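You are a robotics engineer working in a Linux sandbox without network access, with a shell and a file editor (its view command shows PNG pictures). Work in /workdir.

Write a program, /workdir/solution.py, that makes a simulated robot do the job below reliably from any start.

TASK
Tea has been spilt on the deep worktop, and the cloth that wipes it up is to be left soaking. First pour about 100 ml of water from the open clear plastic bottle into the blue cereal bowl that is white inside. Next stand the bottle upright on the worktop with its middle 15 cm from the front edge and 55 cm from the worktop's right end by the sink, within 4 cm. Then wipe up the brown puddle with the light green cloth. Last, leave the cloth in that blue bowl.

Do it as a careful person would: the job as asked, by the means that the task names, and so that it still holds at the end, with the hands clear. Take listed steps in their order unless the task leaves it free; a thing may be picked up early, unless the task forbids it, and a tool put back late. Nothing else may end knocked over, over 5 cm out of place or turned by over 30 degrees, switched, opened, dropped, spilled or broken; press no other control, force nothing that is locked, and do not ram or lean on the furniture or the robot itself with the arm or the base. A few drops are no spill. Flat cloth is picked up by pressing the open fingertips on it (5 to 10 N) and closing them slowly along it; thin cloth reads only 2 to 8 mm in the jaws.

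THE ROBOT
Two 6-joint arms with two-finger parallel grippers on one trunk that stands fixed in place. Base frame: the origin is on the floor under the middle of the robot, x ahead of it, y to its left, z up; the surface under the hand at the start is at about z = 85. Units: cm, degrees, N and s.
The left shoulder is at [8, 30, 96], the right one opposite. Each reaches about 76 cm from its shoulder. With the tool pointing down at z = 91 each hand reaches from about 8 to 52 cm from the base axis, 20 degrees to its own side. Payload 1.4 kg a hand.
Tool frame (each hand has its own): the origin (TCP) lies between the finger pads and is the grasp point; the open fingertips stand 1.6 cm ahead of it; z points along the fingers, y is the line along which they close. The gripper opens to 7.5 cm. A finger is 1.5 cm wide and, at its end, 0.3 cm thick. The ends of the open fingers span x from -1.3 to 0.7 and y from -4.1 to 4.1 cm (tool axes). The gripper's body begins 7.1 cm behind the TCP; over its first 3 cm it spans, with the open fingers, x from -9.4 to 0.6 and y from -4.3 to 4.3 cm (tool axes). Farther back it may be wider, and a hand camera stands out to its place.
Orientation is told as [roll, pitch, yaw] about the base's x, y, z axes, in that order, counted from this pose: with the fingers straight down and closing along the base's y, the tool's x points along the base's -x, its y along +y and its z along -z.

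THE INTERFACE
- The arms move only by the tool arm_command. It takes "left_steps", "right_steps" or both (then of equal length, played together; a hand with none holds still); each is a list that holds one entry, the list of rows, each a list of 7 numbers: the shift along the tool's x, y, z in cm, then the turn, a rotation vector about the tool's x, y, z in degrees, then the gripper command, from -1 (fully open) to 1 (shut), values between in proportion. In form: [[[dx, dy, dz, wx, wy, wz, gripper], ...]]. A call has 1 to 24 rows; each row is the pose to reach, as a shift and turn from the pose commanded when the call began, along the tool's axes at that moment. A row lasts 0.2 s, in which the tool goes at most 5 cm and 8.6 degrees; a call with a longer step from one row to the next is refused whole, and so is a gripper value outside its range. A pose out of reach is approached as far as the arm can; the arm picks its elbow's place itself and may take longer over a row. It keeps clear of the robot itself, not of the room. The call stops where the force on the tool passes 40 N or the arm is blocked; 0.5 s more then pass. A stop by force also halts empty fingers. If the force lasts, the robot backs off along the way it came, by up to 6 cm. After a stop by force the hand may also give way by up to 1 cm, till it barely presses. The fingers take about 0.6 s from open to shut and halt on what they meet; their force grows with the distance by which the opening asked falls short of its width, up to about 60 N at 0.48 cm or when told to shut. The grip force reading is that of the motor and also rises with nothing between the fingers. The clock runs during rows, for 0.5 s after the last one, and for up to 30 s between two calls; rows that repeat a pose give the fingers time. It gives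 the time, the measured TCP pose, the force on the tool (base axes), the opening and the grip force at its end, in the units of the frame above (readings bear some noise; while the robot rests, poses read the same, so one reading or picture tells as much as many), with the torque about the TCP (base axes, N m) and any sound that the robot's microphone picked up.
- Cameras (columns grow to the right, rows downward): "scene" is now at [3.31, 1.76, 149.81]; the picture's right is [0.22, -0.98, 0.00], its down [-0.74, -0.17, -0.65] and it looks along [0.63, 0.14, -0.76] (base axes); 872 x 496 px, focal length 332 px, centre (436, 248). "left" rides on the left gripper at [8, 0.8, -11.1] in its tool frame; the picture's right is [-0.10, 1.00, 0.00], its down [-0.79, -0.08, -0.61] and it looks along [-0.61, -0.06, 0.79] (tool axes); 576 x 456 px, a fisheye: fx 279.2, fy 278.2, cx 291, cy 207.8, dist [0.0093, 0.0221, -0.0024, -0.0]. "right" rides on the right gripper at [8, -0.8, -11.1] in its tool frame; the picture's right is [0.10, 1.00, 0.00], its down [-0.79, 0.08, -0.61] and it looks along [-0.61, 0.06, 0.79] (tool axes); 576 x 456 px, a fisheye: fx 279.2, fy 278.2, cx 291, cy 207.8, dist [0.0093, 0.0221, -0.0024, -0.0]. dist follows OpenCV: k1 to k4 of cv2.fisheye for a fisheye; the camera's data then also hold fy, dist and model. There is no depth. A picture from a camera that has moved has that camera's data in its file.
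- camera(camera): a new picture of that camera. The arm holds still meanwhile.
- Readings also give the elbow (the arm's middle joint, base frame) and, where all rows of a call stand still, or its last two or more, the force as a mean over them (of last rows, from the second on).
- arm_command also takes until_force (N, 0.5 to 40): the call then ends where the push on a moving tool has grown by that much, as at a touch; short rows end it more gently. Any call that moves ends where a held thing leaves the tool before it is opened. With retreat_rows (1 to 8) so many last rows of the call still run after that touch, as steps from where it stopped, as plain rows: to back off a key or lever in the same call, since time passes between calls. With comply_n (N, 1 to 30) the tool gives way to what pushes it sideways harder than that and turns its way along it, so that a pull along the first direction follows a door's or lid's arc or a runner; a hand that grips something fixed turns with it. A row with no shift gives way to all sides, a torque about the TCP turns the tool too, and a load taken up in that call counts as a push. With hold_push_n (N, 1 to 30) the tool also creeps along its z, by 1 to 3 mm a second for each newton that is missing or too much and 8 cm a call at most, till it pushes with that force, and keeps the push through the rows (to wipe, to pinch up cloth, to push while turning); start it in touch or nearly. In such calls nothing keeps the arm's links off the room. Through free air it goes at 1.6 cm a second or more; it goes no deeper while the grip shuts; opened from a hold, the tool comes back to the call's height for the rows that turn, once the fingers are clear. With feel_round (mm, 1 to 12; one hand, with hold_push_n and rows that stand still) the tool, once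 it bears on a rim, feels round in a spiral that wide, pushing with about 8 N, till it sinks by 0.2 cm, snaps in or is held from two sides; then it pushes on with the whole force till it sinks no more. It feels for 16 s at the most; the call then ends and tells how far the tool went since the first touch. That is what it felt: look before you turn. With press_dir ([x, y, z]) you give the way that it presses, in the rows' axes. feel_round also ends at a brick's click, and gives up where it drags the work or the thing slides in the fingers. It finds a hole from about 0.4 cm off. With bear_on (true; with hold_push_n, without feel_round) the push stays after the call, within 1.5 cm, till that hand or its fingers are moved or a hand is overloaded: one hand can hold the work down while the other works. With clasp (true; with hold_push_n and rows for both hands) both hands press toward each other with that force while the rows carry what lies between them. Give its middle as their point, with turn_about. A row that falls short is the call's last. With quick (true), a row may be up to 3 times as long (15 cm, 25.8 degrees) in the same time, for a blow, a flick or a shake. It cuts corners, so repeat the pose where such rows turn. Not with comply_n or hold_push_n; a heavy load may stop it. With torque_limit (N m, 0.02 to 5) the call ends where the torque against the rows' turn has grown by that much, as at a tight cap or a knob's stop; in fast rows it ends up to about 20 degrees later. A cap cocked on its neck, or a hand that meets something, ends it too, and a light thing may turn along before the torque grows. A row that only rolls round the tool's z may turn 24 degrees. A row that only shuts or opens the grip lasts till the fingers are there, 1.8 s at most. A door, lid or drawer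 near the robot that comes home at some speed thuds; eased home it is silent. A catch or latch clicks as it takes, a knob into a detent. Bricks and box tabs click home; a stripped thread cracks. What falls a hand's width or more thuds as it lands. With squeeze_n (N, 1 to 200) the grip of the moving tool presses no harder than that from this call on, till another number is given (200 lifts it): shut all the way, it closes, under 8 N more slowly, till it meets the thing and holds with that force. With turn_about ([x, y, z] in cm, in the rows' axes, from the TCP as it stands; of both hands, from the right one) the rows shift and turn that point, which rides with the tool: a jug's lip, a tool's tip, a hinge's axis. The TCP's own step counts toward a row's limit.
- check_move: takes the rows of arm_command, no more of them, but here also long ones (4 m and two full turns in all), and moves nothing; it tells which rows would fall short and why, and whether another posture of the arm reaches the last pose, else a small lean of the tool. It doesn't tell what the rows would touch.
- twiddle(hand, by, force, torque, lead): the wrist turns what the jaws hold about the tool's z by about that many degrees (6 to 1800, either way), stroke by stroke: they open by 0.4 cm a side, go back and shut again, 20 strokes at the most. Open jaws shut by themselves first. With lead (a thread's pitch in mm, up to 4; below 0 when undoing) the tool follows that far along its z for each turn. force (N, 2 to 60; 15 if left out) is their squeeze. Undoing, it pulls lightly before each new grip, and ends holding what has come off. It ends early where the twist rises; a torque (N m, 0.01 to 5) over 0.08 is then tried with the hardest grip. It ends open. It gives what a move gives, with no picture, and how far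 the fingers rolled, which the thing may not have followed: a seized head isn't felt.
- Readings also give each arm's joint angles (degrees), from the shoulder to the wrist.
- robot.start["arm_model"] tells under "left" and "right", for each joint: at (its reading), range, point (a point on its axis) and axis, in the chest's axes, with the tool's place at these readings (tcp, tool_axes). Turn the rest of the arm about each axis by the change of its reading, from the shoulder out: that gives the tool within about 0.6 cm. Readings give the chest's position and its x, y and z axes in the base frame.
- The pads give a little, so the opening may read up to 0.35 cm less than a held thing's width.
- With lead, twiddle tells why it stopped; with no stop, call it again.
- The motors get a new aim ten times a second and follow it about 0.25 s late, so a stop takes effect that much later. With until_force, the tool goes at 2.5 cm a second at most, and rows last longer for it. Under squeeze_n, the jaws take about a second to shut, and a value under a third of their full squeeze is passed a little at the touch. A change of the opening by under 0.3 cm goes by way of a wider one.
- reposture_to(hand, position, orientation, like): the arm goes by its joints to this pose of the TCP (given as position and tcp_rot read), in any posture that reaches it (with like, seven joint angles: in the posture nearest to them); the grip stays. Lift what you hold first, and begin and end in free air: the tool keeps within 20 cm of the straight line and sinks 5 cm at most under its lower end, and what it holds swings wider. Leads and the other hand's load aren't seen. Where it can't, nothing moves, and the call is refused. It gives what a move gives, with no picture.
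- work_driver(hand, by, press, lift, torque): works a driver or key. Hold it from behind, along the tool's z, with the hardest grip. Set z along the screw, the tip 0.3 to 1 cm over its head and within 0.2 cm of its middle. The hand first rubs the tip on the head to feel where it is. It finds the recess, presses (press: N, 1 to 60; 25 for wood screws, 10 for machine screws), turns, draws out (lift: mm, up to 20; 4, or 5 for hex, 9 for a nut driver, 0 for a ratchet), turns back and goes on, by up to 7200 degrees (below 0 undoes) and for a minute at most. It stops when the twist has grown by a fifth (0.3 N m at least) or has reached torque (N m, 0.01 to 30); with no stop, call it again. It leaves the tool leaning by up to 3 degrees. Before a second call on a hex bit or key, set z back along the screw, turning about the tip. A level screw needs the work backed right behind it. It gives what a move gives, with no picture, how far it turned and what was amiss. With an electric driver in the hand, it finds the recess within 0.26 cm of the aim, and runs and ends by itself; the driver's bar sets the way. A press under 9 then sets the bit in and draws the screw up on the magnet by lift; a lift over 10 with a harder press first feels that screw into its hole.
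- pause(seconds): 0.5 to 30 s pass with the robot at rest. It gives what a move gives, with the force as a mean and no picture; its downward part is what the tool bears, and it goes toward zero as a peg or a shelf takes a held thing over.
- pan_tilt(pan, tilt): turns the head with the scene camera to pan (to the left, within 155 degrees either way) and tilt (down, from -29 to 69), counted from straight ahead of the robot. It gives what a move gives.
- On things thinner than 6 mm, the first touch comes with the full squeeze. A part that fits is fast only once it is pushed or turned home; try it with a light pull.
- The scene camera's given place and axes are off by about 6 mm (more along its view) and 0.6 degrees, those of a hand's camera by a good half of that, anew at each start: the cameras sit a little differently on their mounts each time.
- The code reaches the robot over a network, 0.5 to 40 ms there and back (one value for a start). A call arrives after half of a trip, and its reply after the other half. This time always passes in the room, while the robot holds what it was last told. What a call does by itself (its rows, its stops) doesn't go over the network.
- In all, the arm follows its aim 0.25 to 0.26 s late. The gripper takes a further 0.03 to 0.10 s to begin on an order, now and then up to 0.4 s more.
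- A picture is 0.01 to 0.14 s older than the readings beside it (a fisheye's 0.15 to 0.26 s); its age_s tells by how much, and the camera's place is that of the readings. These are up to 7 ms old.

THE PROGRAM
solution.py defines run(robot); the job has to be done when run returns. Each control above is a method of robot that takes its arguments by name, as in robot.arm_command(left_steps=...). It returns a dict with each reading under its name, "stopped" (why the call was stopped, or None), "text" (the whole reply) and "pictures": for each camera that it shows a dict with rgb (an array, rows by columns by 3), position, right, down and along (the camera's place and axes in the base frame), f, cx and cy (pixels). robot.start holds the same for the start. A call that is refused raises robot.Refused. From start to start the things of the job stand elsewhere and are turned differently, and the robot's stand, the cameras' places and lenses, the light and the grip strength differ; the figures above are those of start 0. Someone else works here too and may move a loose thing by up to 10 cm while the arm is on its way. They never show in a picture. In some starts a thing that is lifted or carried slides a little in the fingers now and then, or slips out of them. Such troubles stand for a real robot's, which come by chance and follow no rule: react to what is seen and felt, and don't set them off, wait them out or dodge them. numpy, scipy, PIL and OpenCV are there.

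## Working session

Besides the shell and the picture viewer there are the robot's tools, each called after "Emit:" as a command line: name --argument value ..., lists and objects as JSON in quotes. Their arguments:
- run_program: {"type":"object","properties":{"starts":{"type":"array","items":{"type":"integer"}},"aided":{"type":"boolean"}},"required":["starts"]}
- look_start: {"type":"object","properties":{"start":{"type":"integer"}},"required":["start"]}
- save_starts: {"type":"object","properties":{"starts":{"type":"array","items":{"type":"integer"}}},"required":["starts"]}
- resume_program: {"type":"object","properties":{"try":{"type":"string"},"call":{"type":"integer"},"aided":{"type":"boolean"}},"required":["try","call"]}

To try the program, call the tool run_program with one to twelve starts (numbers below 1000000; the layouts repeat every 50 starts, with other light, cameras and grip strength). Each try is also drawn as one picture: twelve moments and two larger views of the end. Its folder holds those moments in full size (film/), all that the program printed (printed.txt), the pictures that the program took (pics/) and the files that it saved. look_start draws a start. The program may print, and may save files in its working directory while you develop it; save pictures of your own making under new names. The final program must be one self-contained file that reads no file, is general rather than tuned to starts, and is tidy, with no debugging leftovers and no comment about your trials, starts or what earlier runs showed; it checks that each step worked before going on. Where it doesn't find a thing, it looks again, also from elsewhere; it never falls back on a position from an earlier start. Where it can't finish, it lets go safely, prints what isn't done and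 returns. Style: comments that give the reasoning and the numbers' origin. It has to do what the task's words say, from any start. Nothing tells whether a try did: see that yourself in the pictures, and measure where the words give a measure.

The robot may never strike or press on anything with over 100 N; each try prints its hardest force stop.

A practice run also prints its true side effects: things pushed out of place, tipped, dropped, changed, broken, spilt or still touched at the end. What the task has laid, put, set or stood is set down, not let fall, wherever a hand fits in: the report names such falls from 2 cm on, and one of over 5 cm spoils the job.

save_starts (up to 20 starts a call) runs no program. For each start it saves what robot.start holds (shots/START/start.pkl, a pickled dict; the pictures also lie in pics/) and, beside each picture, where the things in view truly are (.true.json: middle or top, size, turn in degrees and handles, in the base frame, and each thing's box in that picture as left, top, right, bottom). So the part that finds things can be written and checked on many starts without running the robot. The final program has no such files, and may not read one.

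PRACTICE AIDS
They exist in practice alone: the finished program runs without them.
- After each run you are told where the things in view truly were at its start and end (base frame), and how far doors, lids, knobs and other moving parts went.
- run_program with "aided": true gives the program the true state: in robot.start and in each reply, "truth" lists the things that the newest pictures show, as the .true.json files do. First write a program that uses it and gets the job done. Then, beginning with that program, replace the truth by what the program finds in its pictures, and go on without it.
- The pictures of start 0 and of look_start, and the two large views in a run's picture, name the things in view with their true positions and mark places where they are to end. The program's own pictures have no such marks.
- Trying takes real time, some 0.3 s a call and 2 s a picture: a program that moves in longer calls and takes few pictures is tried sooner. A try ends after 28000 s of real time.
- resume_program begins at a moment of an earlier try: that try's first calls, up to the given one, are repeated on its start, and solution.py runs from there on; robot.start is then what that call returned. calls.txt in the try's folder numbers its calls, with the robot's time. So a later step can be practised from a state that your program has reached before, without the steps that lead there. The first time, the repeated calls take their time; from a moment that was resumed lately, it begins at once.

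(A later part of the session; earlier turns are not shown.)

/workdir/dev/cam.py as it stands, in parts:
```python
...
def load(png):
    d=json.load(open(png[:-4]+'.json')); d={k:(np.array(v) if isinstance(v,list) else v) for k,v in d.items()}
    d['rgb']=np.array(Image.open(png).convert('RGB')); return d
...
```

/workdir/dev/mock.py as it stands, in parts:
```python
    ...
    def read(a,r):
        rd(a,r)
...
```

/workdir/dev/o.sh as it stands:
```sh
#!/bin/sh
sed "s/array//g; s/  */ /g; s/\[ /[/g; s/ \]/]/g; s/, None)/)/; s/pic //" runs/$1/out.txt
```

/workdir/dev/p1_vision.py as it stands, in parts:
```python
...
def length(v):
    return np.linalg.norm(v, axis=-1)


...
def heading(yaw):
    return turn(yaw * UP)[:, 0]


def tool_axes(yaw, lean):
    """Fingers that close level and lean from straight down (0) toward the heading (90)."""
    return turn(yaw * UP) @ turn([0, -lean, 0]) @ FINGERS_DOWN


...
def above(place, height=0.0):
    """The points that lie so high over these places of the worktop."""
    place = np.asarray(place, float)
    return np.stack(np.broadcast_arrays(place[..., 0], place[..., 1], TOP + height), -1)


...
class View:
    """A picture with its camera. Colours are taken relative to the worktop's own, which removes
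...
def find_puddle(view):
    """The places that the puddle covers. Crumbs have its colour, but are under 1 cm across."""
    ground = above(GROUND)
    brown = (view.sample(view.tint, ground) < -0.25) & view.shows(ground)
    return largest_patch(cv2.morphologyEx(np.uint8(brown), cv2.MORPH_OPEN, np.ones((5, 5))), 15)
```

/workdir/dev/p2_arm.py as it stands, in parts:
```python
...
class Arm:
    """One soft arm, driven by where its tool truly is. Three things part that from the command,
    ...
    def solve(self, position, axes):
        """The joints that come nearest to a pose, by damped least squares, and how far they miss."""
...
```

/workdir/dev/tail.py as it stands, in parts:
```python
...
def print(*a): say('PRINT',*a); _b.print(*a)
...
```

```bash
cd /workdir && dev/o.sh 008_start30; echo; tail -5 runs/008_start3/calls.txt
```

```text
[1] t=1.0 l p [34.29 30.15 93.59] lean 1 err [0.33 0.09 -0.08] [0. -0. -0.] F 0.0 w 7.5 2s
[2] t=2.0 r p [34.07 -29.95 93.41] lean 1 err [0.23 0.05 -0.14] [0. -0.1 0.2] F 0.0 w 7.5 1s
[3] t=4.3 r p [35.98 -28.95 99.11] lean 70 err [0.02 -0.02 0.11] [-0.1 0.4 -0.1] F 0.0 w 7.5 3s
[4] t=5.7 l p [33.96 40.31 97.68] lean 14 err [-0.21 0.03 -0.32] [0.1 0.9 -0.1] F 0.0 w 7.5 2s
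 [6] scene ('water', [63.8, -15.3, 95.6], 0) ('light', [72.8, 19.9, 86.2])
 [8] scene ('water', [63.8, -15.3, 95.6], 0) ('light', [72.8, 19.9, 86.2])
 [10] scene ('water', [63.8, -15.3, 95.6], 0) ('light', [72.8, 19.9, 86.2])
 [12] scene ('water', [63.8, -15.3, 95.6], 0) ('light', [72.8, 19.9, 86.2])
 head_mount [0.06 -0.11 -0.24 0.51 0.36 -0.38]
 [13] scene ('water', [63.8, -15.3, 95.6], 0) ('light', [72.8, 19.9, 86.2])
 find_bottle_place [55.5 -20.38]
 [15] scene ('water', [63.8, -15.3, 95.6], 0) ('light', [72.8, 19.9, 86.2])
 find_bottle [64.58 -15.29]
 [16] scene ('water', [63.8, -15.3, 95.6], 0) ('light', [72.8, 19.9, 86.2])
 find_bowl [69.04 4.57]
[17] t=16.1 r p [48.67 -19.47 97.3] lean 70 err [-0.39 -0.29 -0.2] [-0.2 0.5 -0.5] F 0.0 w 7.5 3s
 [18] scene ('water', [63.8, -15.3, 95.6], 0) ('light', [72.8, 19.9, 86.2])
 find_bottle [64.54 -15.26]
 [20] right ('water', [63.8, -15.3, 95.6], 0) ('light', [72.8, 19.9, 86.2])
 fit_label [63.76 -14.53 86.04 -0.01 -0.04 1. 0.59]
 slack right [-0.02 0.04 0.04 1.46 0.35 -0.95]
[21] t=19.1 r p [55.15 -17.35 94.43] lean 69 err [-0.38 -0.18 -0.08] [-0.2 0.6 -0.2] F 0.0 w 7.5 2s
[22] t=20.0 r p [55.53 -17.17 94.46] lean 70 err [-0.01 -0. -0.04] [-0. 0.1 0.] F 0.0 w 7.5 1s
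 [24] right ('water', [63.8, -15.3, 95.6], 0) ('light', [72.8, 19.9, 86.2])
 fit_label [63.22 -15.27 85.09 0.01 -0.01 1. 0.64]
 slack right [0. 0.07 0.07 1.5 0.18 -0.9]
[25] t=22.4 r p [59.2 -16.24 94.91] lean 71 err [0.24 0.15 0.4] [0.4 -1.1 0.1] F 0.0 w 7.5 2s
[26] t=23.3 r p [58.97 -16.34 94.51] lean 70 err [0.01 0.04 -0.] [-0. 0. -0.] F 0.0 w 7.5 3s
 [28] right ('water', [63.8, -15.3, 95.6], 0) ('light', [72.8, 19.9, 86.2])
 fit_label [63.16 -15.38 85.02 0.03 -0.01 1. 0.61]
 slack right [0.03 0.11 0.1 1.33 0.05 -0.98]
[29] t=25.9 r p [63.33 -15.3 94.56] lean 70 err [-0.09 0.13 0.04] [0.1 -0.3 0.2] F 0.0 w 7.5 2s
[30] t=27.0 r p [63.34 -15.44 94.53] lean 70 err [-0.09 -0. 0.01] [-0. 0.2 -0.1] F 0.0 w 6.0 3s
 [32] right ('water', [63.8, -15.2, 95.7], 0) ('light', [72.8, 19.9, 86.2])
 fit_label None
 hold [0. 0. 0.] [-0.94 0. -0.35]
[33] t=29.8 r p [63.48 -15.35 95.03] lean 70 err [0.06 0.09 -0.49] [0.1 0.2 0.1] F 4.3 w 6.0 5s
[34] t=31.1 r p [63.53 -15.34 97.19] lean 69 err [0.1 0.09 -1.33] [-0.2 1.2 0.1] F 4.3 w 6.0 4s
 [36] right ('water', [63.9, -15.1, 98.0], 2) ('light', [72.8, 19.9, 86.2])
 fit_label None
 hold [0. 0. 0.] [-0.94 0. -0.35]
[37] t=33.8 r p [60.8 -16.08 103.76] lean 69 err [0.29 0.08 -1.24] [-0.1 0.9 0.2] F 4.3 w 5.96 4s
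 [38] scene ('water', [61.1, -15.9, 104.5], 1) ('light', [72.8, 19.9, 86.2])
 find_bowl [69.02 4.57]
[39] t=35.9 r p [72.25 -9.61 105.52] lean 71 err [0. 0.02 0.52] [0.2 -0.8 -0.2] F 4.3 w 5.96 4s
[40] t=39.4 r p [75.88 -7.77 102.66] lean 80 err [0.12 -0.07 -0.13] [0.7 0.4 0.4] F 4.3 w 5.9 7s
 [42] right ('water', [75.6, -7.0, 102.8], 61) ('light', [72.8, 19.9, 86.2])
 fit_label [79.82 -15.11 97.99 -0.41 0.77 0.5 0.62]
 hold [0.04 -0.09 0.03] [-0.94 -0.02 -0.33]
 [43] scene ('water', [75.6, -7.0, 102.8], 61) ('light', [72.8, 19.9, 86.2])
 find_bowl [69.03 4.58]
[44] t=41.8 r p [75.91 -7.63 100.64] lean 82 err [0.21 0.01 -1.18] [-0. 1.4 0.1] F 4.3 w 5.9 7s
[45] t=42.7 r p [75.85 -7.63 101.01] lean 83 err [0.15 0.02 -0.81] [0.1 0.7 0.1] F 4.3 w 5.9 9s
[46] t=44.1 r p [75.26 -7.86 98.2] lean 78 err [-0.44 -0.22 -3.63] [-1.4 5.8 0.] F 4.3 w 5.9 13s
PRINT Setback: stopped in row 2 (right hand): the arm was blocked; the commanded pose is now the measured one.
[47] t=49.6 r p [66.06 -12.76 107.89] lean 77 err [-0.93 0.23 2.84] [0.1 -6.5 0.5] F 4.3 w 5.9 39s
[48] t=51.5 r p [54.66 -20.29 106.64] lean 78 err [-0.81 -0.01 1.6] [0.2 -7.1 0.2] F 4.3 w 5.9 7s
 [50] right ('water', [54.6, -20.1, 107.4], 8) ('light', [72.8, 19.9, 86.2])
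 fit_label None
 hold [0.04 -0.09 0.03] [-0.94 -0.02 -0.33]
[51] t=54.2 r p [55.37 -20.18 100.29] lean 79 err [-0.1 0.11 2.74] [0.5 -8.4 0.] F 4.3 w 5.9 4s
[52] t=55.2 r p [55.93 -20.17 98.81] lean 74 err [0.47 0.11 1.26] [0.6 -3.8 -0.] F 4.3 w 5.9 3s
[53] t=56.1 r p [56.25 -20.11 99.32] lean 75 err [0.78 0.18 1.78] [1. -4.3 -0.1] F 4.3 w 5.88 4s
 [55] right ('water', [56.3, -19.9, 100.2], 6) ('light', [72.8, 19.9, 86.2])
 fit_label None
 hold [0.04 -0.09 0.03] [-0.94 -0.02 -0.33]
[56] t=58.8 r p [57.11 -19.99 96.65] lean 75 err [1.65 0.3 2.11] [1.1 -4.4 -0.1] F 4.3 w 5.88 4s
[57] t=60.4 r p [56.55 -20.1 94.71] lean 72 err [1.08 0.19 0.16] [0.6 -1.3 -0.] F -1.0 w 5.88 4s
[58] t=61.1 r p [56.55 -20.09 94.75] lean 72 err [1.08 0.2 0.2] [0.7 -1.4 -0.] F 0.0 w 5.88 3s
[59] t=62.5 r p [56.75 -20.07 95.11] lean 73 err [1.28 0.22 0.56] [0.9 -2.3 -0.] F 0.0 w 7.49 3s
[60] t=65.0 r p [39.39 -23.29 96.47] lean 75 err [1.62 0.31 0.43] [1.3 -4.6 0.1] F 0.0 w 7.49 4s
[61] t=67.1 r p [32.35 -44.75 97.77] lean 73 err [0.39 0.23 -1.23] [2.6 -4.5 -0.] F 0.0 w 7.49 3s
 [62] scene ('water', [57.2, -19.9, 95.6], 0) ('light', [72.8, 19.9, 86.2])
 find_bottle [57.93 -19.87]
 [63] scene ('water', [57.2, -19.9, 95.6], 0) ('light', [72.8, 19.9, 86.2])
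 find_bowl [69.04 4.58]
[64] t=69.7 r p [43.12 -22.95 97.6] lean 74 err [0.9 -0.02 0.1] [1.4 -3.5 -0.9] F 0.0 w 7.49 4s
 [65] scene ('water', [57.2, -19.9, 95.6], 0) ('light', [72.8, 19.9, 86.2])
 find_bottle [57.95 -19.87]
 [67] right ('water', [57.2, -19.9, 95.6], 0) ('light', [72.8, 19.9, 86.2])
 fit_label [56.65 -19.5 84.91 0.01 -0.01 1. 0.63]
 slack right [-0.02 0.04 0.05 1.36 0.33 -0.83]
[68] t=72.7 r p [50.4 -21.2 95.26] lean 74 err [1.44 0.12 0.75] [1.5 -3.3 -0.5] F 0.0 w 7.49 3s
[69] t=73.6 r p [50.31 -21. 96.22] lean 75 err [1.35 0.32 1.71] [1. -5.3 0.] F 0.0 w 7.49 1s
[70] t=74.6 r p [50.15 -21.05 97.07] lean 76 err [1.19 0.27 2.56] [1.1 -6.2 0.2] F 0.0 w 7.49 1s
 [72] right ('water', [57.2, -19.9, 95.6], 0) ('light', [72.8, 19.9, 86.2])
 fit_label [56.78 -19.77 85.15 0.01 -0.02 1. 0.65]
 slack right [0.01 0.06 0.06 1.55 0.12 -1.16]
[73] t=76.9 r p [53.16 -20.53 97.86] lean 77 err [0.74 0.26 3.35] [1.1 -6.9 0.3] F 0.0 w 7.49 2s
[74] t=77.8 r p [53.6 -20.53 96.49] lean 75 err [1.18 0.26 1.98] [0.9 -5.2 0.2] F 0.0 w 7.49 2s
[75] t=78.8 r p [53.54 -20.65 96.39] lean 75 err [1.12 0.14 1.88] [0.8 -4.9 -0.2] F 0.0 w 7.49 1s
 [77] right ('water', [57.2, -19.9, 95.6], 0) ('light', [72.8, 19.9, 86.2])
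 fit_label [56.79 -19.9 85.06 0.03 -0. 1. 0.55]
 slack right [-0. 0.11 0.11 1.45 0.13 -0.83]
[78] t=81.3 r p [58. -19.78 97.33] lean 76 err [0.95 0.14 2.8] [1.2 -5.5 -0.3] F 0.0 w 7.49 2s
[79] t=82.2 r p [57.98 -19.69 96.08] lean 74 err [0.94 0.23 1.55] [1. -3.8 0.1] F 0.0 w 7.49 3s
[80] t=83.2 r p [57.98 -19.71 96.06] lean 74 err [0.94 0.21 1.53] [0.9 -3.8 0.1] F 0.0 w 7.49 2s
[81] t=84.5 r p [57.99 -19.71 96.04] lean 74 err [0.95 0.2 1.51] [0.6 -3.9 -0.] F 0.0 w 5.78 3s
 [83] right ('water', [57.2, -19.9, 95.7], 0) ('light', [72.8, 19.9, 86.2])
 fit_label None
 hold [0. 0. 0.] [-0.96 -0. -0.28]
[84] t=87.5 r p [57.86 -19.99 96.29] lean 74 err [0.81 -0.07 0.76] [0.6 -3.5 -0.2] F 4.3 w 5.76 4s
[85] t=89.5 r p [58.21 -19.83 103.06] lean 80 err [1.17 0.08 4.53] [1.9 -9.8 -0.2] F 4.3 w 2.74 5s
PRINT Setback: stopped in row 4 (right hand): the held thing left the tool; the commanded pose is now the measured one.
[86] t=91.0 r p [58.05 -19.96 102.51] lean 77 err [-0.16 -0.13 -0.55] [-1. 3.1 0.3] F 0.0 w 7.5 2s
[87] t=93.6 r p [40.62 -23.37 104.53] lean 77 err [0.09 -0.16 -0.04] [-0.8 2.4 0.3] F 0.0 w 7.5 4s
[88] t=95.9 r p [31.51 -44.79 99.09] lean 67 err [-0.45 0.19 0.09] [1. 2.6 0.] F 0.0 w 7.5 4s
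 [89] scene ('water', [56.7, -20.0, 95.6], 0) ('light', [72.8, 19.9, 86.2])
 find_bottle [57.35 -19.95]
 [90] scene ('water', [56.7, -20.0, 95.6], 0) ('light', [72.8, 19.9, 86.2])
 find_bowl [69.03 4.57]
[91] t=98.4 r p [41.08 -23.42 96.76] lean 66 err [-0.56 -0.41 -0.74] [-1.1 3.9 -0.3] F 0.0 w 7.5 4s
 [92] scene ('water', [56.7, -20.0, 95.6], 0) ('light', [72.8, 19.9, 86.2])
 find_bottle [57.39 -19.96]
 [94] right ('water', [56.7, -20.0, 95.6], 0) ('light', [72.8, 19.9, 86.2])
 fit_label [56.12 -19.53 84.89 0.01 -0.02 1. 0.58]
 slack right [-0.02 0.03 0.04 1.48 0.42 -0.89]
[95] t=101.4 r p [47.94 -21.82 93.7] lean 66 err [-0.45 -0.4 -0.81] [-1.1 3.9 -0.1] F 0.0 w 7.5 3s
[96] t=102.3 r p [48.83 -21.35 95.15] lean 71 err [0.44 0.07 0.64] [0. -1.1 0.2] F 0.0 w 7.5 1s
[97] t=103.3 r p [48.5 -21.33 94.63] lean 70 err [0.11 0.09 0.13] [0.1 -0.3 0.2] F 0.0 w 7.5 1s
 [99] right ('water', [56.7, -20.0, 95.6], 0) ('light', [72.8, 19.9, 86.2])
 fit_label [56.11 -19.96 85.03 0.01 -0.01 1. 0.65]
 slack right [-0. 0.05 0.05 1.45 0.19 -0.85]
[100] t=105.6 r p [51.48 -20.64 94.29] lean 70 err [-0.29 0.19 -0.23] [0.1 -0.2 0.2] F 0.0 w 7.5 2s
[101] t=106.5 r p [51.84 -20.78 94.52] lean 70 err [0.07 0.05 0.] [0.2 -0.3 0.2] F 0.0 w 7.5 2s
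 [103] right ('water', [56.7, -20.0, 95.6], 0) ('light', [72.8, 19.9, 86.2])
 fit_label [56.04 -20.09 85.03 0.02 -0.02 1. 0.63]
 slack right [0.03 0.08 0.08 1.35 0.01 -0.99]
[104] t=109.1 r p [56.29 -20.06 94.57] lean 70 err [0.05 0.1 0.05] [0.2 -0.3 0.] F 0.0 w 7.5 3s
[105] t=110.4 r p [56.38 -20.17 94.63] lean 70 err [0.14 -0.01 0.11] [0.1 0. -0.1] F 0.0 w 5.88 3s
 [107] right ('water', [56.7, -19.9, 95.7], 0) ('light', [72.8, 19.9, 86.2])
 fit_label None
 hold [0. 0. 0.] [-0.94 0. -0.34]
[108] t=113.2 r p [56.44 -20.12 94.85] lean 70 err [0.2 0.04 -0.67] [0.1 0.5 -0.1] F 4.3 w 5.88 5s
[109] t=114.6 r p [56.53 -20.14 97.53] lean 69 err [0.29 0.02 -0.99] [0. 1. 0.] F 4.3 w 5.88 4s
 [111] right ('water', [56.7, -19.9, 98.3], 1) ('light', [72.8, 19.9, 86.2])
 fit_label None
 hold [0. 0. 0.] [-0.94 0. -0.34]
[112] t=117.3 r p [53.57 -20.68 104.08] lean 69 err [0.27 0.06 -0.92] [-0.1 0.9 0.] F 4.3 w 5.88 4s
 [113] scene ('water', [53.8, -20.5, 104.9], 1) ('light', [72.8, 19.9, 86.2])
 find_bowl [69.02 4.57]
[114] t=120.1 r p [72.44 -9.95 105.88] lean 71 err [0.2 -0.33 0.88] [0.5 -1. -0.6] F 4.3 w 5.82 8s
[115] t=123.5 r p [75.84 -7.89 103.59] lean 81 err [0.09 -0.19 0.8] [1.3 -0.1 0.2] F 4.3 w 5.85 11s
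 [117] right ('water', [75.9, -7.9, 103.2], 61) ('light', [72.8, 19.9, 86.2])
 fit_label [80.4 -15.8 98.37 -0.43 0.75 0.5 0.69]
 hold [0.93 -0.08 0.4] [-0.94 -0.02 -0.35]
 [118] scene ('water', [75.9, -7.9, 103.2], 61) ('light', [72.8, 19.9, 86.2])
 find_bowl [69.02 4.58]
[119] t=125.9 r p [75.41 -7. 101.35] lean 82 err [0.18 -0.13 -0.82] [1. 1.1 0.4] F 4.3 w 5.85 10s
[120] t=126.8 r p [75.24 -6.81 101.58] lean 82 err [0. 0.07 -0.59] [-0.6 0.6 -0.2] F 4.3 w 5.85 19s
[121] t=127.7 r p [75.24 -6.85 101.62] lean 84 err [0.02 0.01 0.07] [-0.3 0.1 -0.4] F 4.3 w 5.85 19s
 [122] scene ('water', [75.3, -6.9, 101.3], 74) ('light', [72.8, 19.9, 86.2])
 water_in 0
[123] t=128.9 r p [75.28 -6.85 102.04] lean 85 err [0.05 0.01 0.65] [0.4 -0.5 -0.3] F 4.3 w 5.85 18s
 [124] scene ('water', [75.4, -6.9, 101.7], 75) ('light', [72.8, 19.9, 86.2])
 water_in 0
[125] t=130.1 r p [75.26 -6.86 101.68] lean 86 err [0.03 -0.01 0.46] [-0. -0.4 -0.2] F 4.3 w 5.85 23s
 [126] scene ('water', [75.3, -6.9, 101.3], 76) ('light', [72.8, 19.9, 86.2])
 water_in 0
[127] t=131.4 r p [75.24 -6.85 101.95] lean 86 err [0.02 0. 0.79] [0.2 -0.8 -0.2] F 4.3 w 5.85 19s
 [128] scene ('water', [75.3, -6.9, 101.5], 77) ('light', [72.8, 19.9, 86.2])
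 water_in 0
[129] t=132.5 r p [75.29 -6.84 102.08] lean 87 err [0.07 0.01 0.94] [0.1 -0.9 -0.1] F 4.3 w 5.85 17s
 [130] scene ('water', [75.4, -6.9, 101.7], 78) ('light', [72.8, 19.9, 86.2])
 water_in 0
[131] t=133.7 r p [75.25 -6.82 101.95] lean 87 err [0.03 0.03 0.83] [0. -0.7 -0.1] F 4.3 w 5.85 28s
 [132] scene ('water', [75.3, -6.9, 101.6], 79) ('light', [72.8, 19.9, 86.2])
 water_in 0
[133] t=134.9 r p [75.25 -6.9 102.01] lean 87 err [0.02 -0.05 0.91] [-0. -0.6 -0.1] F 4.3 w 5.85 24s
 [134] scene ('water', [75.3, -7.0, 101.7], 80) ('light', [72.8, 19.9, 86.2])
 water_in 0
[135] t=136.1 r p [75.24 -6.97 102.33] lean 88 err [0.02 -0.12 1.24] [0.3 -1.1 -0.3] F 4.3 w 5.85 23s
 [136] scene ('water', [75.3, -7.0, 102.0], 81) ('light', [72.8, 19.9, 86.2])
 water_in 13
 [138] scene ('water', [75.3, -7.0, 102.0], 81) ('light', [72.8, 19.9, 86.2])
 water_in 16
 [140] scene ('water', [75.3, -7.0, 102.0], 81) ('light', [72.8, 19.9, 86.2])
 water_in 28
 [142] scene ('water', [75.3, -7.0, 102.0], 81) ('light', [72.8, 19.9, 86.2])
 water_in 39
 [144] scene ('water', [75.3, -7.0, 102.0], 81) ('light', [72.8, 19.9, 86.2])
 water_in 47
 [146] scene ('water', [75.3, -7.0, 102.0], 81) ('light', [72.8, 19.9, 86.2])
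 water_in 43
[147] t=142.7 r p [75.19 -6.98 102.48] lean 88 err [-0.03 -0.14 1.41] [0.1 -1.3 -0.7] F 3.8 w 5.85 17s
 [148] scene ('water', [75.3, -7.1, 102.3], 82) ('light', [72.8, 19.9, 86.2])
 water_in 53
[149] t=143.8 r p [75.15 -6.99 102.37] lean 89 err [-0.07 -0.15 1.32] [0.2 -1. -0.6] F 3.8 w 5.85 17s
 [150] scene ('water', [75.2, -7.1, 102.1], 83) ('light', [72.8, 19.9, 86.2])
 water_in 58
[151] t=145.2 r p [75.13 -7. 102.5] lean 89 err [-0.09 -0.16 1.47] [0.2 -1.3 -0.6] F 3.7 w 5.85 28s
 [152] scene ('water', [75.3, -7.6, 102.2], 84) ('light', [72.8, 19.9, 86.2])
 water_in 80
 [154] scene ('water', [75.3, -7.6, 102.2], 84) ('light', [72.8, 19.9, 86.2])
 water_in 90
 [156] scene ('water', [75.3, -7.6, 102.2], 84) ('light', [72.8, 19.9, 86.2])
 water_in 104
[157] t=148.9 r p [75.09 -6.48 102.65] lean 81 err [-0.17 0.44 -0.53] [-0.8 -0.2 -0.1] F 3.3 w 5.84 25s
 [158] scene ('water', [75.2, -6.6, 102.2], 64) ('light', [72.8, 19.9, 86.2])
 water_in 114
 [160] right ('water', [75.2, -6.6, 102.5], 64) ('light', [72.8, 19.9, 86.2])
 fit_label [79.99 -15.05 98.05 -0.45 0.77 0.46 0.7]
 hold [1.46 -0.09 0.49] [-0.93 -0.02 -0.37]
 [161] scene ('water', [75.2, -6.6, 102.5], 64) ('light', [72.8, 19.9, 86.2])
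 find_bowl [69.01 4.57]
[162] t=153.6 r p [72.4 -9.42 103.83] lean 69 err [0.16 0.2 -1.17] [-1.8 0.3 -0.1] F 3.2 w 5.84 11s
[163] t=156.8 r p [55.75 -20.08 106.42] lean 68 err [0.18 0.16 -0.12] [-1.3 0. 0.1] F 3.2 w 5.85 12s
 [165] right ('water', [55.6, -20.0, 104.9], 3) ('light', [72.8, 19.9, 86.2])
 fit_label [55.89 -20.52 94.52 -0.02 0.03 1. 0.69]
 hold [2.22 0. 0.82] [-0.92 -0.01 -0.39]
[166] t=159.7 r p [55.72 -20.21 100.82] lean 68 err [0.11 0.12 0.96] [-1.5 -1. 0.1] F 3.2 w 5.84 5s
[167] t=160.6 r p [55.65 -20.42 99.95] lean 67 err [0.03 -0.09 0.09] [-0.1 -0.2 0.1] F 3.2 w 5.84 4s
 [169] right ('water', [55.6, -20.3, 98.5], 1) ('light', [72.8, 19.9, 86.2])
 fit_label [55.66 -20.46 88.09 -0.01 -0. 1. 0.68]
 hold [2.19 0.01 0.86] [-0.92 -0.01 -0.4]
[170] t=163.6 r p [55.71 -20.41 97.12] lean 67 err [0.13 -0.07 0.28] [0.1 -0.7 0.1] F 3.2 w 5.84 6s
[171] t=165.1 r p [55.66 -20.47 96.95] lean 67 err [0.07 -0.13 0.11] [0.2 -0.4 -0.1] F -1.0 w 5.84 5s
[172] t=165.8 r p [55.65 -20.45 97.01] lean 67 err [0.07 -0.11 0.17] [0.2 -0.5 -0.1] F 0.0 w 5.84 2s
[173] t=168.0 r p [55.64 -20.38 97.04] lean 67 err [0.06 -0.04 0.2] [0.2 -0.5 0.] F 0.0 w 7.5 6s
[174] t=170.6 r p [38.3 -23.81 98.25] lean 67 err [0.4 -0.12 -0.1] [0.2 -0.1 0.1] F 0.0 w 7.5 5s
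[175] t=172.7 r p [31.89 -45.04 98.59] lean 69 err [-0.07 -0.06 -0.41] [0.3 0.5 -0.1] F 0.0 w 7.5 5s
 [176] scene ('water', [55.7, -20.4, 95.6], 0) ('light', [72.8, 19.9, 86.2])
 find_bottle [56.51 -20.46]
 [177] scene ('water', [55.7, -20.4, 95.6], 0) ('light', [72.8, 19.9, 86.2])
 find_puddle (([56.51, 20.31]), 54)
[178] t=175.4 l p [55.96 20.36 96.68] lean 35 err [-0.55 0.05 -0.32] [-0. 0.7 0.5] F 0.0 w 7.5 4s
 [180] left ('water', [55.7, -20.4, 95.6], 0) ('light', [72.8, 19.9, 86.2])
 slack left [-0.09 0.21 0.18 0.86 0.93 -0.94]
 [181] scene ('water', [55.7, -20.4, 95.6], 0) ('light', [72.8, 19.9, 86.2])
 find_cloth (([73.6 , 16.81]), 69)
 [182] scene ('water', [55.7, -20.4, 95.6], 0) ('light', [72.8, 19.9, 86.2])
 find_bowl [68.99 4.58]
[183] t=178.5 l p [62.26 19.21 96.35] lean 44 err [-0.49 0.14 -0.35] [0.3 0.6 -0.1] F 0.0 w 7.5 2s
[184] t=179.6 l p [68.51 18.01 91.63] lean 45 err [-0.12 0.07 -0.07] [0.3 -0.2 0.] F 0.0 w 7.5 2s
 [186] left ('water', [55.7, -20.4, 95.6], 0) ('light', [72.8, 19.9, 86.2])
 find_cloth (([76.66, 19.43]), 271)
PRINT Setback: the cloth has been moved.
[187] t=181.8 l p [68.46 18. 91.32] lean 45 err [-0.17 0.06 -0.38] [0.3 0.2 0.] F 0.0 w 7.5 1s
[188] t=183.0 l p [65.61 18.61 98.59] lean 43 err [-0.08 0.1 -1.11] [0.3 0.6 -0.] F 0.0 w 7.5 1s
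[189] t=186.1 l p [34.16 40.36 97.69] lean 14 err [-0.01 0.08 -0.31] [0.3 0.7 -0.1] F 0.0 w 7.5 5s
 [190] scene ('water', [55.7, -20.4, 95.6], 0) ('light', [72.8, 19.9, 86.2])
 find_cloth (([73.36, 20.33]), 153)
 [191] scene ('water', [55.7, -20.4, 95.6], 0) ('light', [72.8, 19.9, 86.2])
 find_bowl [69. 4.57]
[192] t=189.6 l p [62.83 21.77 96.27] lean 44 err [-0.37 0.26 -0.43] [0. 0.7 0.5] F 0.0 w 7.5 6s
[193] t=191.0 l p [68.52 20.77 90.63] lean 44 err [-0.62 0.14 -1.07] [0.1 1.3 0.4] F 0.0 w 7.5 4s
[194] t=191.9 l p [69.54 20.57 92.99] lean 47 err [0.41 -0.06 1.29] [-0.2 -1.8 0.] F 0.0 w 7.5 3s
[195] t=192.8 l p [69.1 20.59 91.61] lean 45 err [-0.03 -0.04 -0.09] [0.1 0.3 -0.2] F 0.0 w 7.5 2s
 [197] left ('water', [55.7, -20.4, 95.6], 0) ('light', [72.8, 19.9, 86.2])
 find_cloth (([76.34, 19.02]), 261)
[198] t=195.1 l p [70.83 20.36 88.93] lean 47 err [-0.28 0.03 0.23] [0. 0.4 -0.3] F 0.0 w 7.5 5s
[199] t=196.8 l p [71.19 20.28 87.8] lean 46 err [0.08 -0.05 1.1] [-0. -0.9 -0.5] F -7.0 w 7.48 11s
[200] t=201.7 l p [71.69 20.17 87.81] lean 47 err [0.57 -0.16 1.11] [-0.2 -2.1 -0.5] F -7.0 w 1.62 36s
 [201] scene ('water', [55.7, -20.4, 95.6], 0) ('light', [74.1, 19.7, 86.4])
 find_bowl [69.02 4.55]
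[202] t=207.1 l p [58.76 16.24 87.9] lean 30 err [2.64 -1.76 1.2] [-1.9 -5.9 -0.7] F -5.0 w 1.57 54s
[203] t=211.0 l p [54.7 15.51 87.88] lean 26 err [1.58 2.01 1.18] [2.4 -2.6 3.1] F -5.0 w 1.55 43s
[204] t=214.8 l p [58.72 38.41 88.64] lean 24 err [0.22 -0.9 -0.06] [-0.9 0.1 -3.4] F 0.0 w 1.53 40s
 [205] scene ('water', [55.7, -20.4, 95.6], 0) ('light', [60.9, 37.6, 86.5])
 [206] scene ('water', [55.7, -20.4, 95.6], 0) ('light', [60.9, 37.6, 86.6])
 find_bowl [69.01 4.54]
[207] t=219.0 l p [53.68 19.51 87.85] lean 26 err [1.68 2.26 1.15] [2.7 -2.7 3.9] F -5.0 w 1.51 32s
[208] t=222.6 l p [58.71 38.52 88.56] lean 24 err [0.21 -0.79 -0.14] [-0.6 0.4 -3.2] F 0.0 w 1.51 30s
 [209] scene ('water', [55.7, -20.4, 95.6], 0) ('light', [60.8, 37.7, 86.5])
 [210] scene ('water', [55.7, -20.4, 95.6], 0) ('light', [60.8, 37.7, 86.5])
 find_bowl [69.02 4.54]
[211] t=226.8 l p [53.21 19.99 87.84] lean 26 err [1.71 2.24 1.14] [2.8 -2.5 3.8] F -5.0 w 1.48 34s
[212] t=230.2 l p [58.61 38.53 88.52] lean 23 err [0.1 -0.78 -0.18] [-0.6 0.5 -3.4] F 0.0 w 1.48 30s
 [213] scene ('water', [55.7, -20.4, 95.6], 0) ('light', [60.7, 37.7, 86.5])
 [214] scene ('water', [55.7, -20.4, 95.6], 0) ('light', [60.7, 37.7, 86.5])
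 find_bowl [69.02 4.55]
[215] t=232.8 l p [58.44 38.82 106.36] lean 39 err [-0.07 -0.49 -0.64] [0.2 1.5 -2.6] F 0.0 w 1.48 20s
 [216] scene ('water', [55.7, -20.4, 95.6], 0) ('light', [61.0, 38.2, 103.1])
 [218] left ('water', [55.7, -20.4, 95.6], 0) ('light', [61.0, 38.3, 103.2])
[219] t=238.3 l p [69.29 5.36 106.43] lean 67 err [0.27 0.81 -0.57] [-0.2 0.7 2.5] F 0.0 w 1.47 47s
 [220] scene ('water', [55.7, -20.4, 95.6], 0) ('light', [72.2, 4.6, 100.8])
 [222] left ('water', [55.7, -20.4, 95.6], 0) ('light', [72.2, 4.6, 102.7])
[223] t=243.2 l p [69.26 4.83 90.66] lean 53 err [0.24 0.28 0.66] [-0.7 -0.9 1.7] F 0.0 w 1.47 30s
 [224] scene ('water', [55.7, -20.4, 95.6], 0) ('light', [71.2, 4.5, 88.9])
 [226] left ('water', [55.7, -20.4, 95.6], 0) ('light', [71.2, 4.5, 88.9])
[227] t=246.2 l p [69.06 3.93 90.8] lean 53 err [0.04 -0.61 0.8] [-0.9 -1.2 -0.7] F 0.0 w 4.86 20s
[228] t=248.4 l p [68.86 4.42 98.59] lean 59 err [-0.16 -0.13 -2.41] [0.9 2.3 -0.4] F 0.0 w 4.87 14s
[229] t=252.3 l p [34.73 40.52 98.14] lean 14 err [0.56 0.24 0.14] [-0.1 1.2 -0.3] F 0.0 w 4.87 5s
 [230] scene ('water', [55.7, -20.4, 95.6], 0) ('light', [70.9, 4.1, 88.9])

133 115.3 s arm_command
134 116.4 s arm_command
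135 118.0 s arm_command
136 119.2 s arm_command
137 122.7 s arm_command
```

View /workdir/runs/008_start0/film.png

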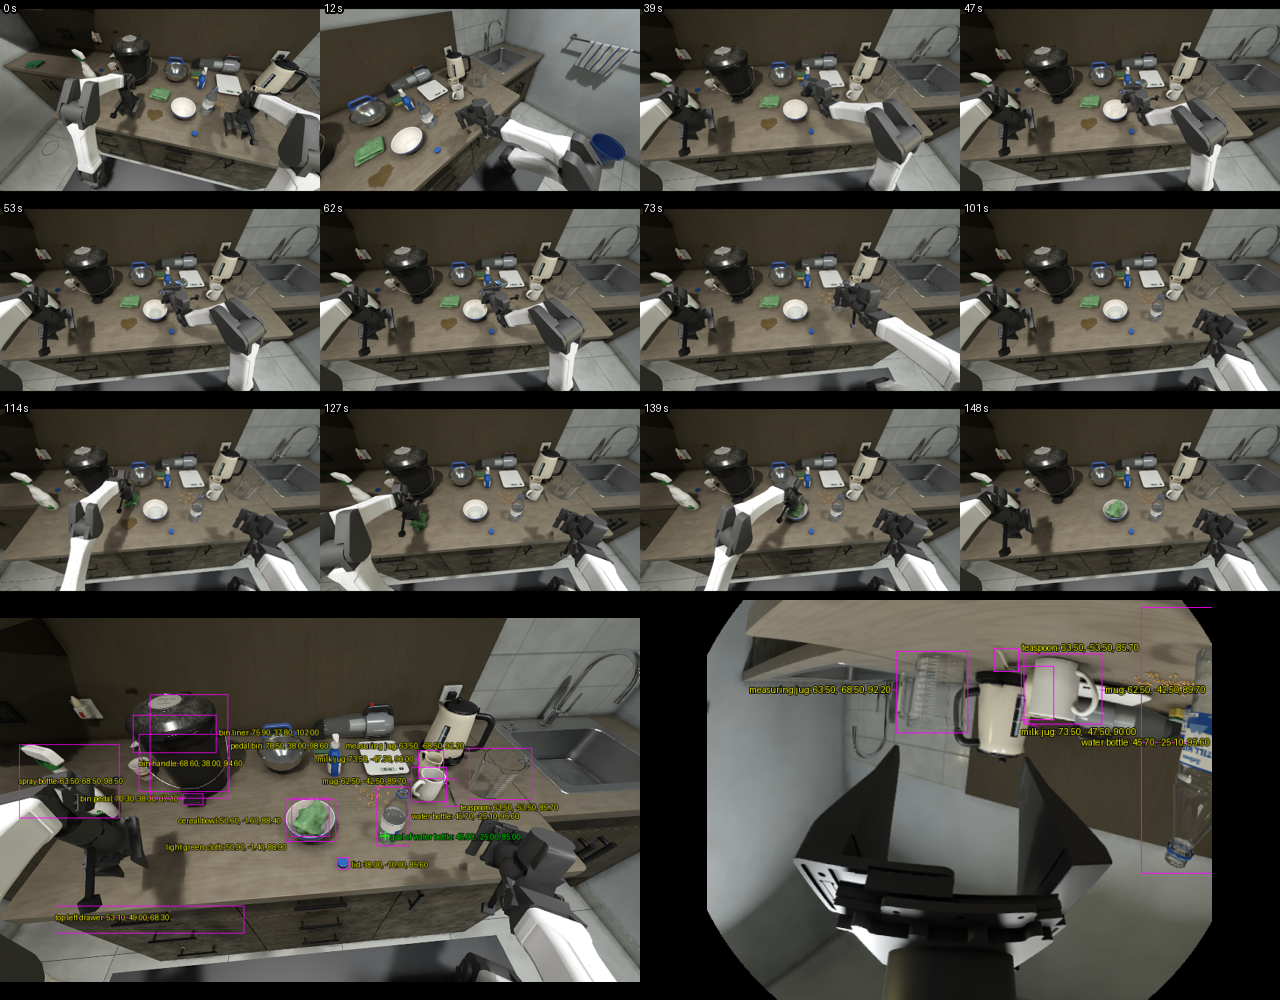

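```bash
cd /workdir && nproc && cat > dev/t_r2.py <<'E'
import json,pickle,numpy as np
np.set_printoptions(precision=1,suppress=True,linewidth=200)
src=''.join(open(f'dev/{n}.py').read() for n in ('p1_vision','p2_arm'))
exec(src)
class R: start=pickle.load(open('shots/0/start.pkl','rb'))
a=Arm(R,'left'); print(a.pivots,a.limits.T)
for h,leans in ((2.6,(30,40,45,48,51,55)),(7,(50,60,70,78)),(9,(70,74,78)),(20,(60,70,80,86,95)),(22,(70,86,95))):
  for lean in leans:
    out=[]
    for el in (20,26,32,40):
        best=0;a.joints=a.zero
        for r in np.arange(45,85,.5):
            j,m=a.solve(above(a.pivots[0]+r*heading(0),h),tool_axes(0,lean)); 
            if m<.05 and j[2]>=el: best=r; a.joints=j
        out.append(best)
    print(h,lean,out)
rows=[]
for st in range(38):
    t={x['name']:x for x in json.load(open(f'shots/{st}/pics/000_scene.true.json'))['things']}
    b,w,c=(np.array(t[k]['centre'][:2]) for k in('cereal bowl','water bottle','light green cloth')); g=np.array(t['deep worktop']['top'][:2])-[25,24]
    s=pickle.load(open(f'shots/{st}/start.pkl','rb')); p=find_puddle(View(s['pictures']['scene']))
    L=a.pivots[0,:2];Rr=L*[1,-1]
    rows.append([st,length(b-L),length(b-Rr),length(c-L),length(w-Rr),length(b-g),length(b-w),length(b-c),length(p-b).min(),length(w-g),*(b-g)])
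rows=np.array(rows);print('st bowlL bowlR clothL bottleR bowl-goal bowl-bottle bowl-cloth bowl-tea bottle-goal');print(rows)
E
python3 dev/t_r2.py
```

```text
2
[[  6.   30.   91.9]
 [  8.   30.   96. ]
 [ 19.9  29.9 119.6]
 [ 44.1  29.8 112.6]
 [ 48.   29.8 105.2]
 [ 44.1  29.8 101.7]] [[-147.  -87.   10.  -87.    3. -117.]
 [ 172.  117.  174.   87.  177.  117.]]
2.6 30 [np.float64(59.5), np.float64(59.0), np.float64(59.0), np.float64(58.0)]
2.6 40 [np.float64(64.0), np.float64(63.5), np.float64(63.0), np.float64(62.5)]
2.6 45 [np.float64(66.0), np.float64(65.5), np.float64(65.0), np.float64(64.5)]
2.6 48 [np.float64(67.0), np.float64(67.0), np.float64(66.5), np.float64(65.5)]
2.6 51 [np.float64(68.0), np.float64(68.0), np.float64(67.5), np.float64(67.0)]
2.6 55 [np.float64(69.5), np.float64(69.5), np.float64(69.0), np.float64(68.5)]
7 50 [np.float64(66.5), np.float64(66.5), np.float64(66.0), np.float64(65.5)]
7 60 [np.float64(70.5), np.float64(70.5), np.float64(70.0), np.float64(69.0)]
7 70 [np.float64(73.5), np.float64(73.5), np.float64(73.0), np.float64(72.5)]
7 78 [np.float64(75.5), np.float64(75.5), np.float64(75.0), np.float64(74.5)]
9 70 [np.float64(73.5), np.float64(73.0), np.float64(72.5), np.float64(72.0)]
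9 74 [np.float64(74.5), np.float64(74.0), np.float64(74.0), np.float64(73.0)]
9 78 [np.float64(75.5), np.float64(75.0), np.float64(75.0), np.float64(74.0)]
20 60 [np.float64(65.5), np.float64(65.5), np.float64(65.0), np.float64(64.0)]
20 70 [np.float64(70.0), np.float64(69.5), np.float64(69.0), np.float64(68.5)]
20 80 [np.float64(73.0), np.float64(73.0), np.float64(72.5), np.float64(72.0)]
20 86 [np.float64(74.5), np.float64(74.5), np.float64(74.0), np.float64(73.5)]
20 95 [np.float64(76.5), np.float64(76.0), np.float64(76.0), np.float64(75.0)]
22 70 [np.float64(69.0), np.float64(68.5), np.float64(68.0), np.float64(67.5)]
22 86 [np.float64(74.0), np.float64(74.0), np.float64(73.5), np.float64(72.5)]
22 95 [np.float64(76.0), np.float64(75.5), np.float64(75.5), np.float64(74.5)]
st bowlL bowlR clothL bottleR bowl-goal bowl-bottle bowl-cloth bowl-tea bottle-goal
[[ 0.  54.6 52.9 58.8 50.9 24.1 14.7 20.5 12.2 13.6  5.6 23.4]
 [ 1.  65.7 57.3 65.  60.6 23.3 25.9 20.4 15.6 16.8  9.2 21.4]
 [ 2.  63.6 59.8 63.6 52.2 23.3 24.1 20.4 15.8  8.7  9.8 21.1]
 [ 3.  73.3 65.1 69.7 59.4 24.3 25.2 19.9 18.7 11.1 12.8 20.6]
 [ 4.  60.8 50.5 60.2 49.  21.6 18.6 22.2 16.  10.2  7.2 20.4]
 [ 5.  60.9 60.6 62.6 65.4 21.6 19.6 22.1 17.  20.3  8.9 19.7]
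 [ 6.  57.7 50.8 58.8 46.3 19.6 18.4 24.3 17.2  7.   5.9 18.7]
 [ 7.  58.  59.3 57.7 53.5 24.2 23.3 19.7 15.9 14.  11.4 21.3]
 [ 8.  61.  52.1 60.2 46.  23.2 16.9 20.6 13.8  8.3  8.4 21.6]
 [ 9.  64.1 52.6 65.  65.3 19.5 16.8 24.6 16.6 23.4  5.1 18.8]
 [10.  62.4 53.1 60.2 59.4 23.3 28.2 20.4 15.6 20.8  9.8 21.1]
 [11.  65.2 57.4 69.7 67.1 22.4 17.8 22.6 14.1 20.   4.  22. ]
 [12.  51.4 55.8 57.7 65.2 24.5 17.6 20.3 11.4 26.1  5.3 23.9]
 [13.  62.  57.9 63.6 50.8 22.3 21.  21.5 14.7  6.6  7.8 20.9]
 [14.  69.7 56.1 65.  58.9 18.6 21.2 25.5 20.5 15.5  9.9 15.7]
 [15.  66.5 62.5 58.8 56.6 27.4 21.7 19.2 21.1 17.5 18.  20.7]
 [16.  60.6 58.  58.8 56.1 25.5 26.4 18.4 16.  17.5 12.1 22.4]
 [17.  61.2 59.  63.6 60.8 24.2 26.6 19.7 14.  17.   8.1 22.8]
 [18.  59.9 54.3 65.  51.8 25.  16.3 20.3 11.3 11.1  4.4 24.6]
 [19.  62.2 59.6 58.8 48.7 26.4 23.3 17.9 16.6  9.5 14.  22.4]
 [20.  58.3 57.7 62.6 54.4 20.2 17.7 23.8 17.3  9.3  5.7 19.4]
 [21.  58.8 55.2 62.6 65.3 17.2 17.3 26.9 18.9 20.4  4.4 16.6]
 [22.  53.5 54.3 63.6 65.7 25.8 23.6 22.1 10.2 22.8  0.8 25.8]
 [23.  62.4 59.6 63.6 58.  23.9 19.4 19.8 14.2 13.8  9.1 22.1]
 [24.  68.3 57.  65.  55.6 20.8 14.6 23.1 19.2 12.1 10.  18.2]
 [25.  68.5 63.2 63.6 64.3 24.  18.5 21.  19.7 20.1 14.4 19.2]
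 [26.  59.4 57.6 62.6 54.4 19.2 21.9 24.6 18.6 10.6  6.2 18.2]
 [27.  62.6 63.9 62.6 53.  24.3 19.8 19.6 16.1  7.9 11.7 21.3]
 [28.  53.5 57.  57.7 59.3 24.3 21.9 19.7 12.1 19.   7.3 23.2]
 [29.  67.7 69.3 67.5 60.9 25.2 21.9 18.8 16.4 11.1 12.6 21.8]
 [30.  67.4 71.2 67.5 59.6 27.8 20.2 16.1 15.  10.  13.4 24.4]
 [31.  67.3 64.8 68.5 63.2 24.3 17.6 19.4 15.4 14.3  9.8 22.2]
 [32.  68.9 52.4 65.  66.1 14.9 23.5 28.8 22.1 22.4  6.7 13.3]
 [33.  63.  61.4 68.5 66.1 24.  30.6 20.6 12.8 17.8  5.5 23.4]
 [34.  60.2 55.6 58.8 57.5 23.1 22.  20.7 16.9 18.3 10.4 20.6]
 [35.  61.8 61.2 63.6 57.2 26.2 19.3 17.6 14.2 13.4  9.7 24.3]
 [36.  65.1 62.7 68.5 60.4 23.7 23.3 20.3 14.1 11.2  7.4 22.5]
 [37.  65.4 59.9 68.5 70.9 20.2 25.9 23.8 15.4 21.8  5.8 19.3]]
```

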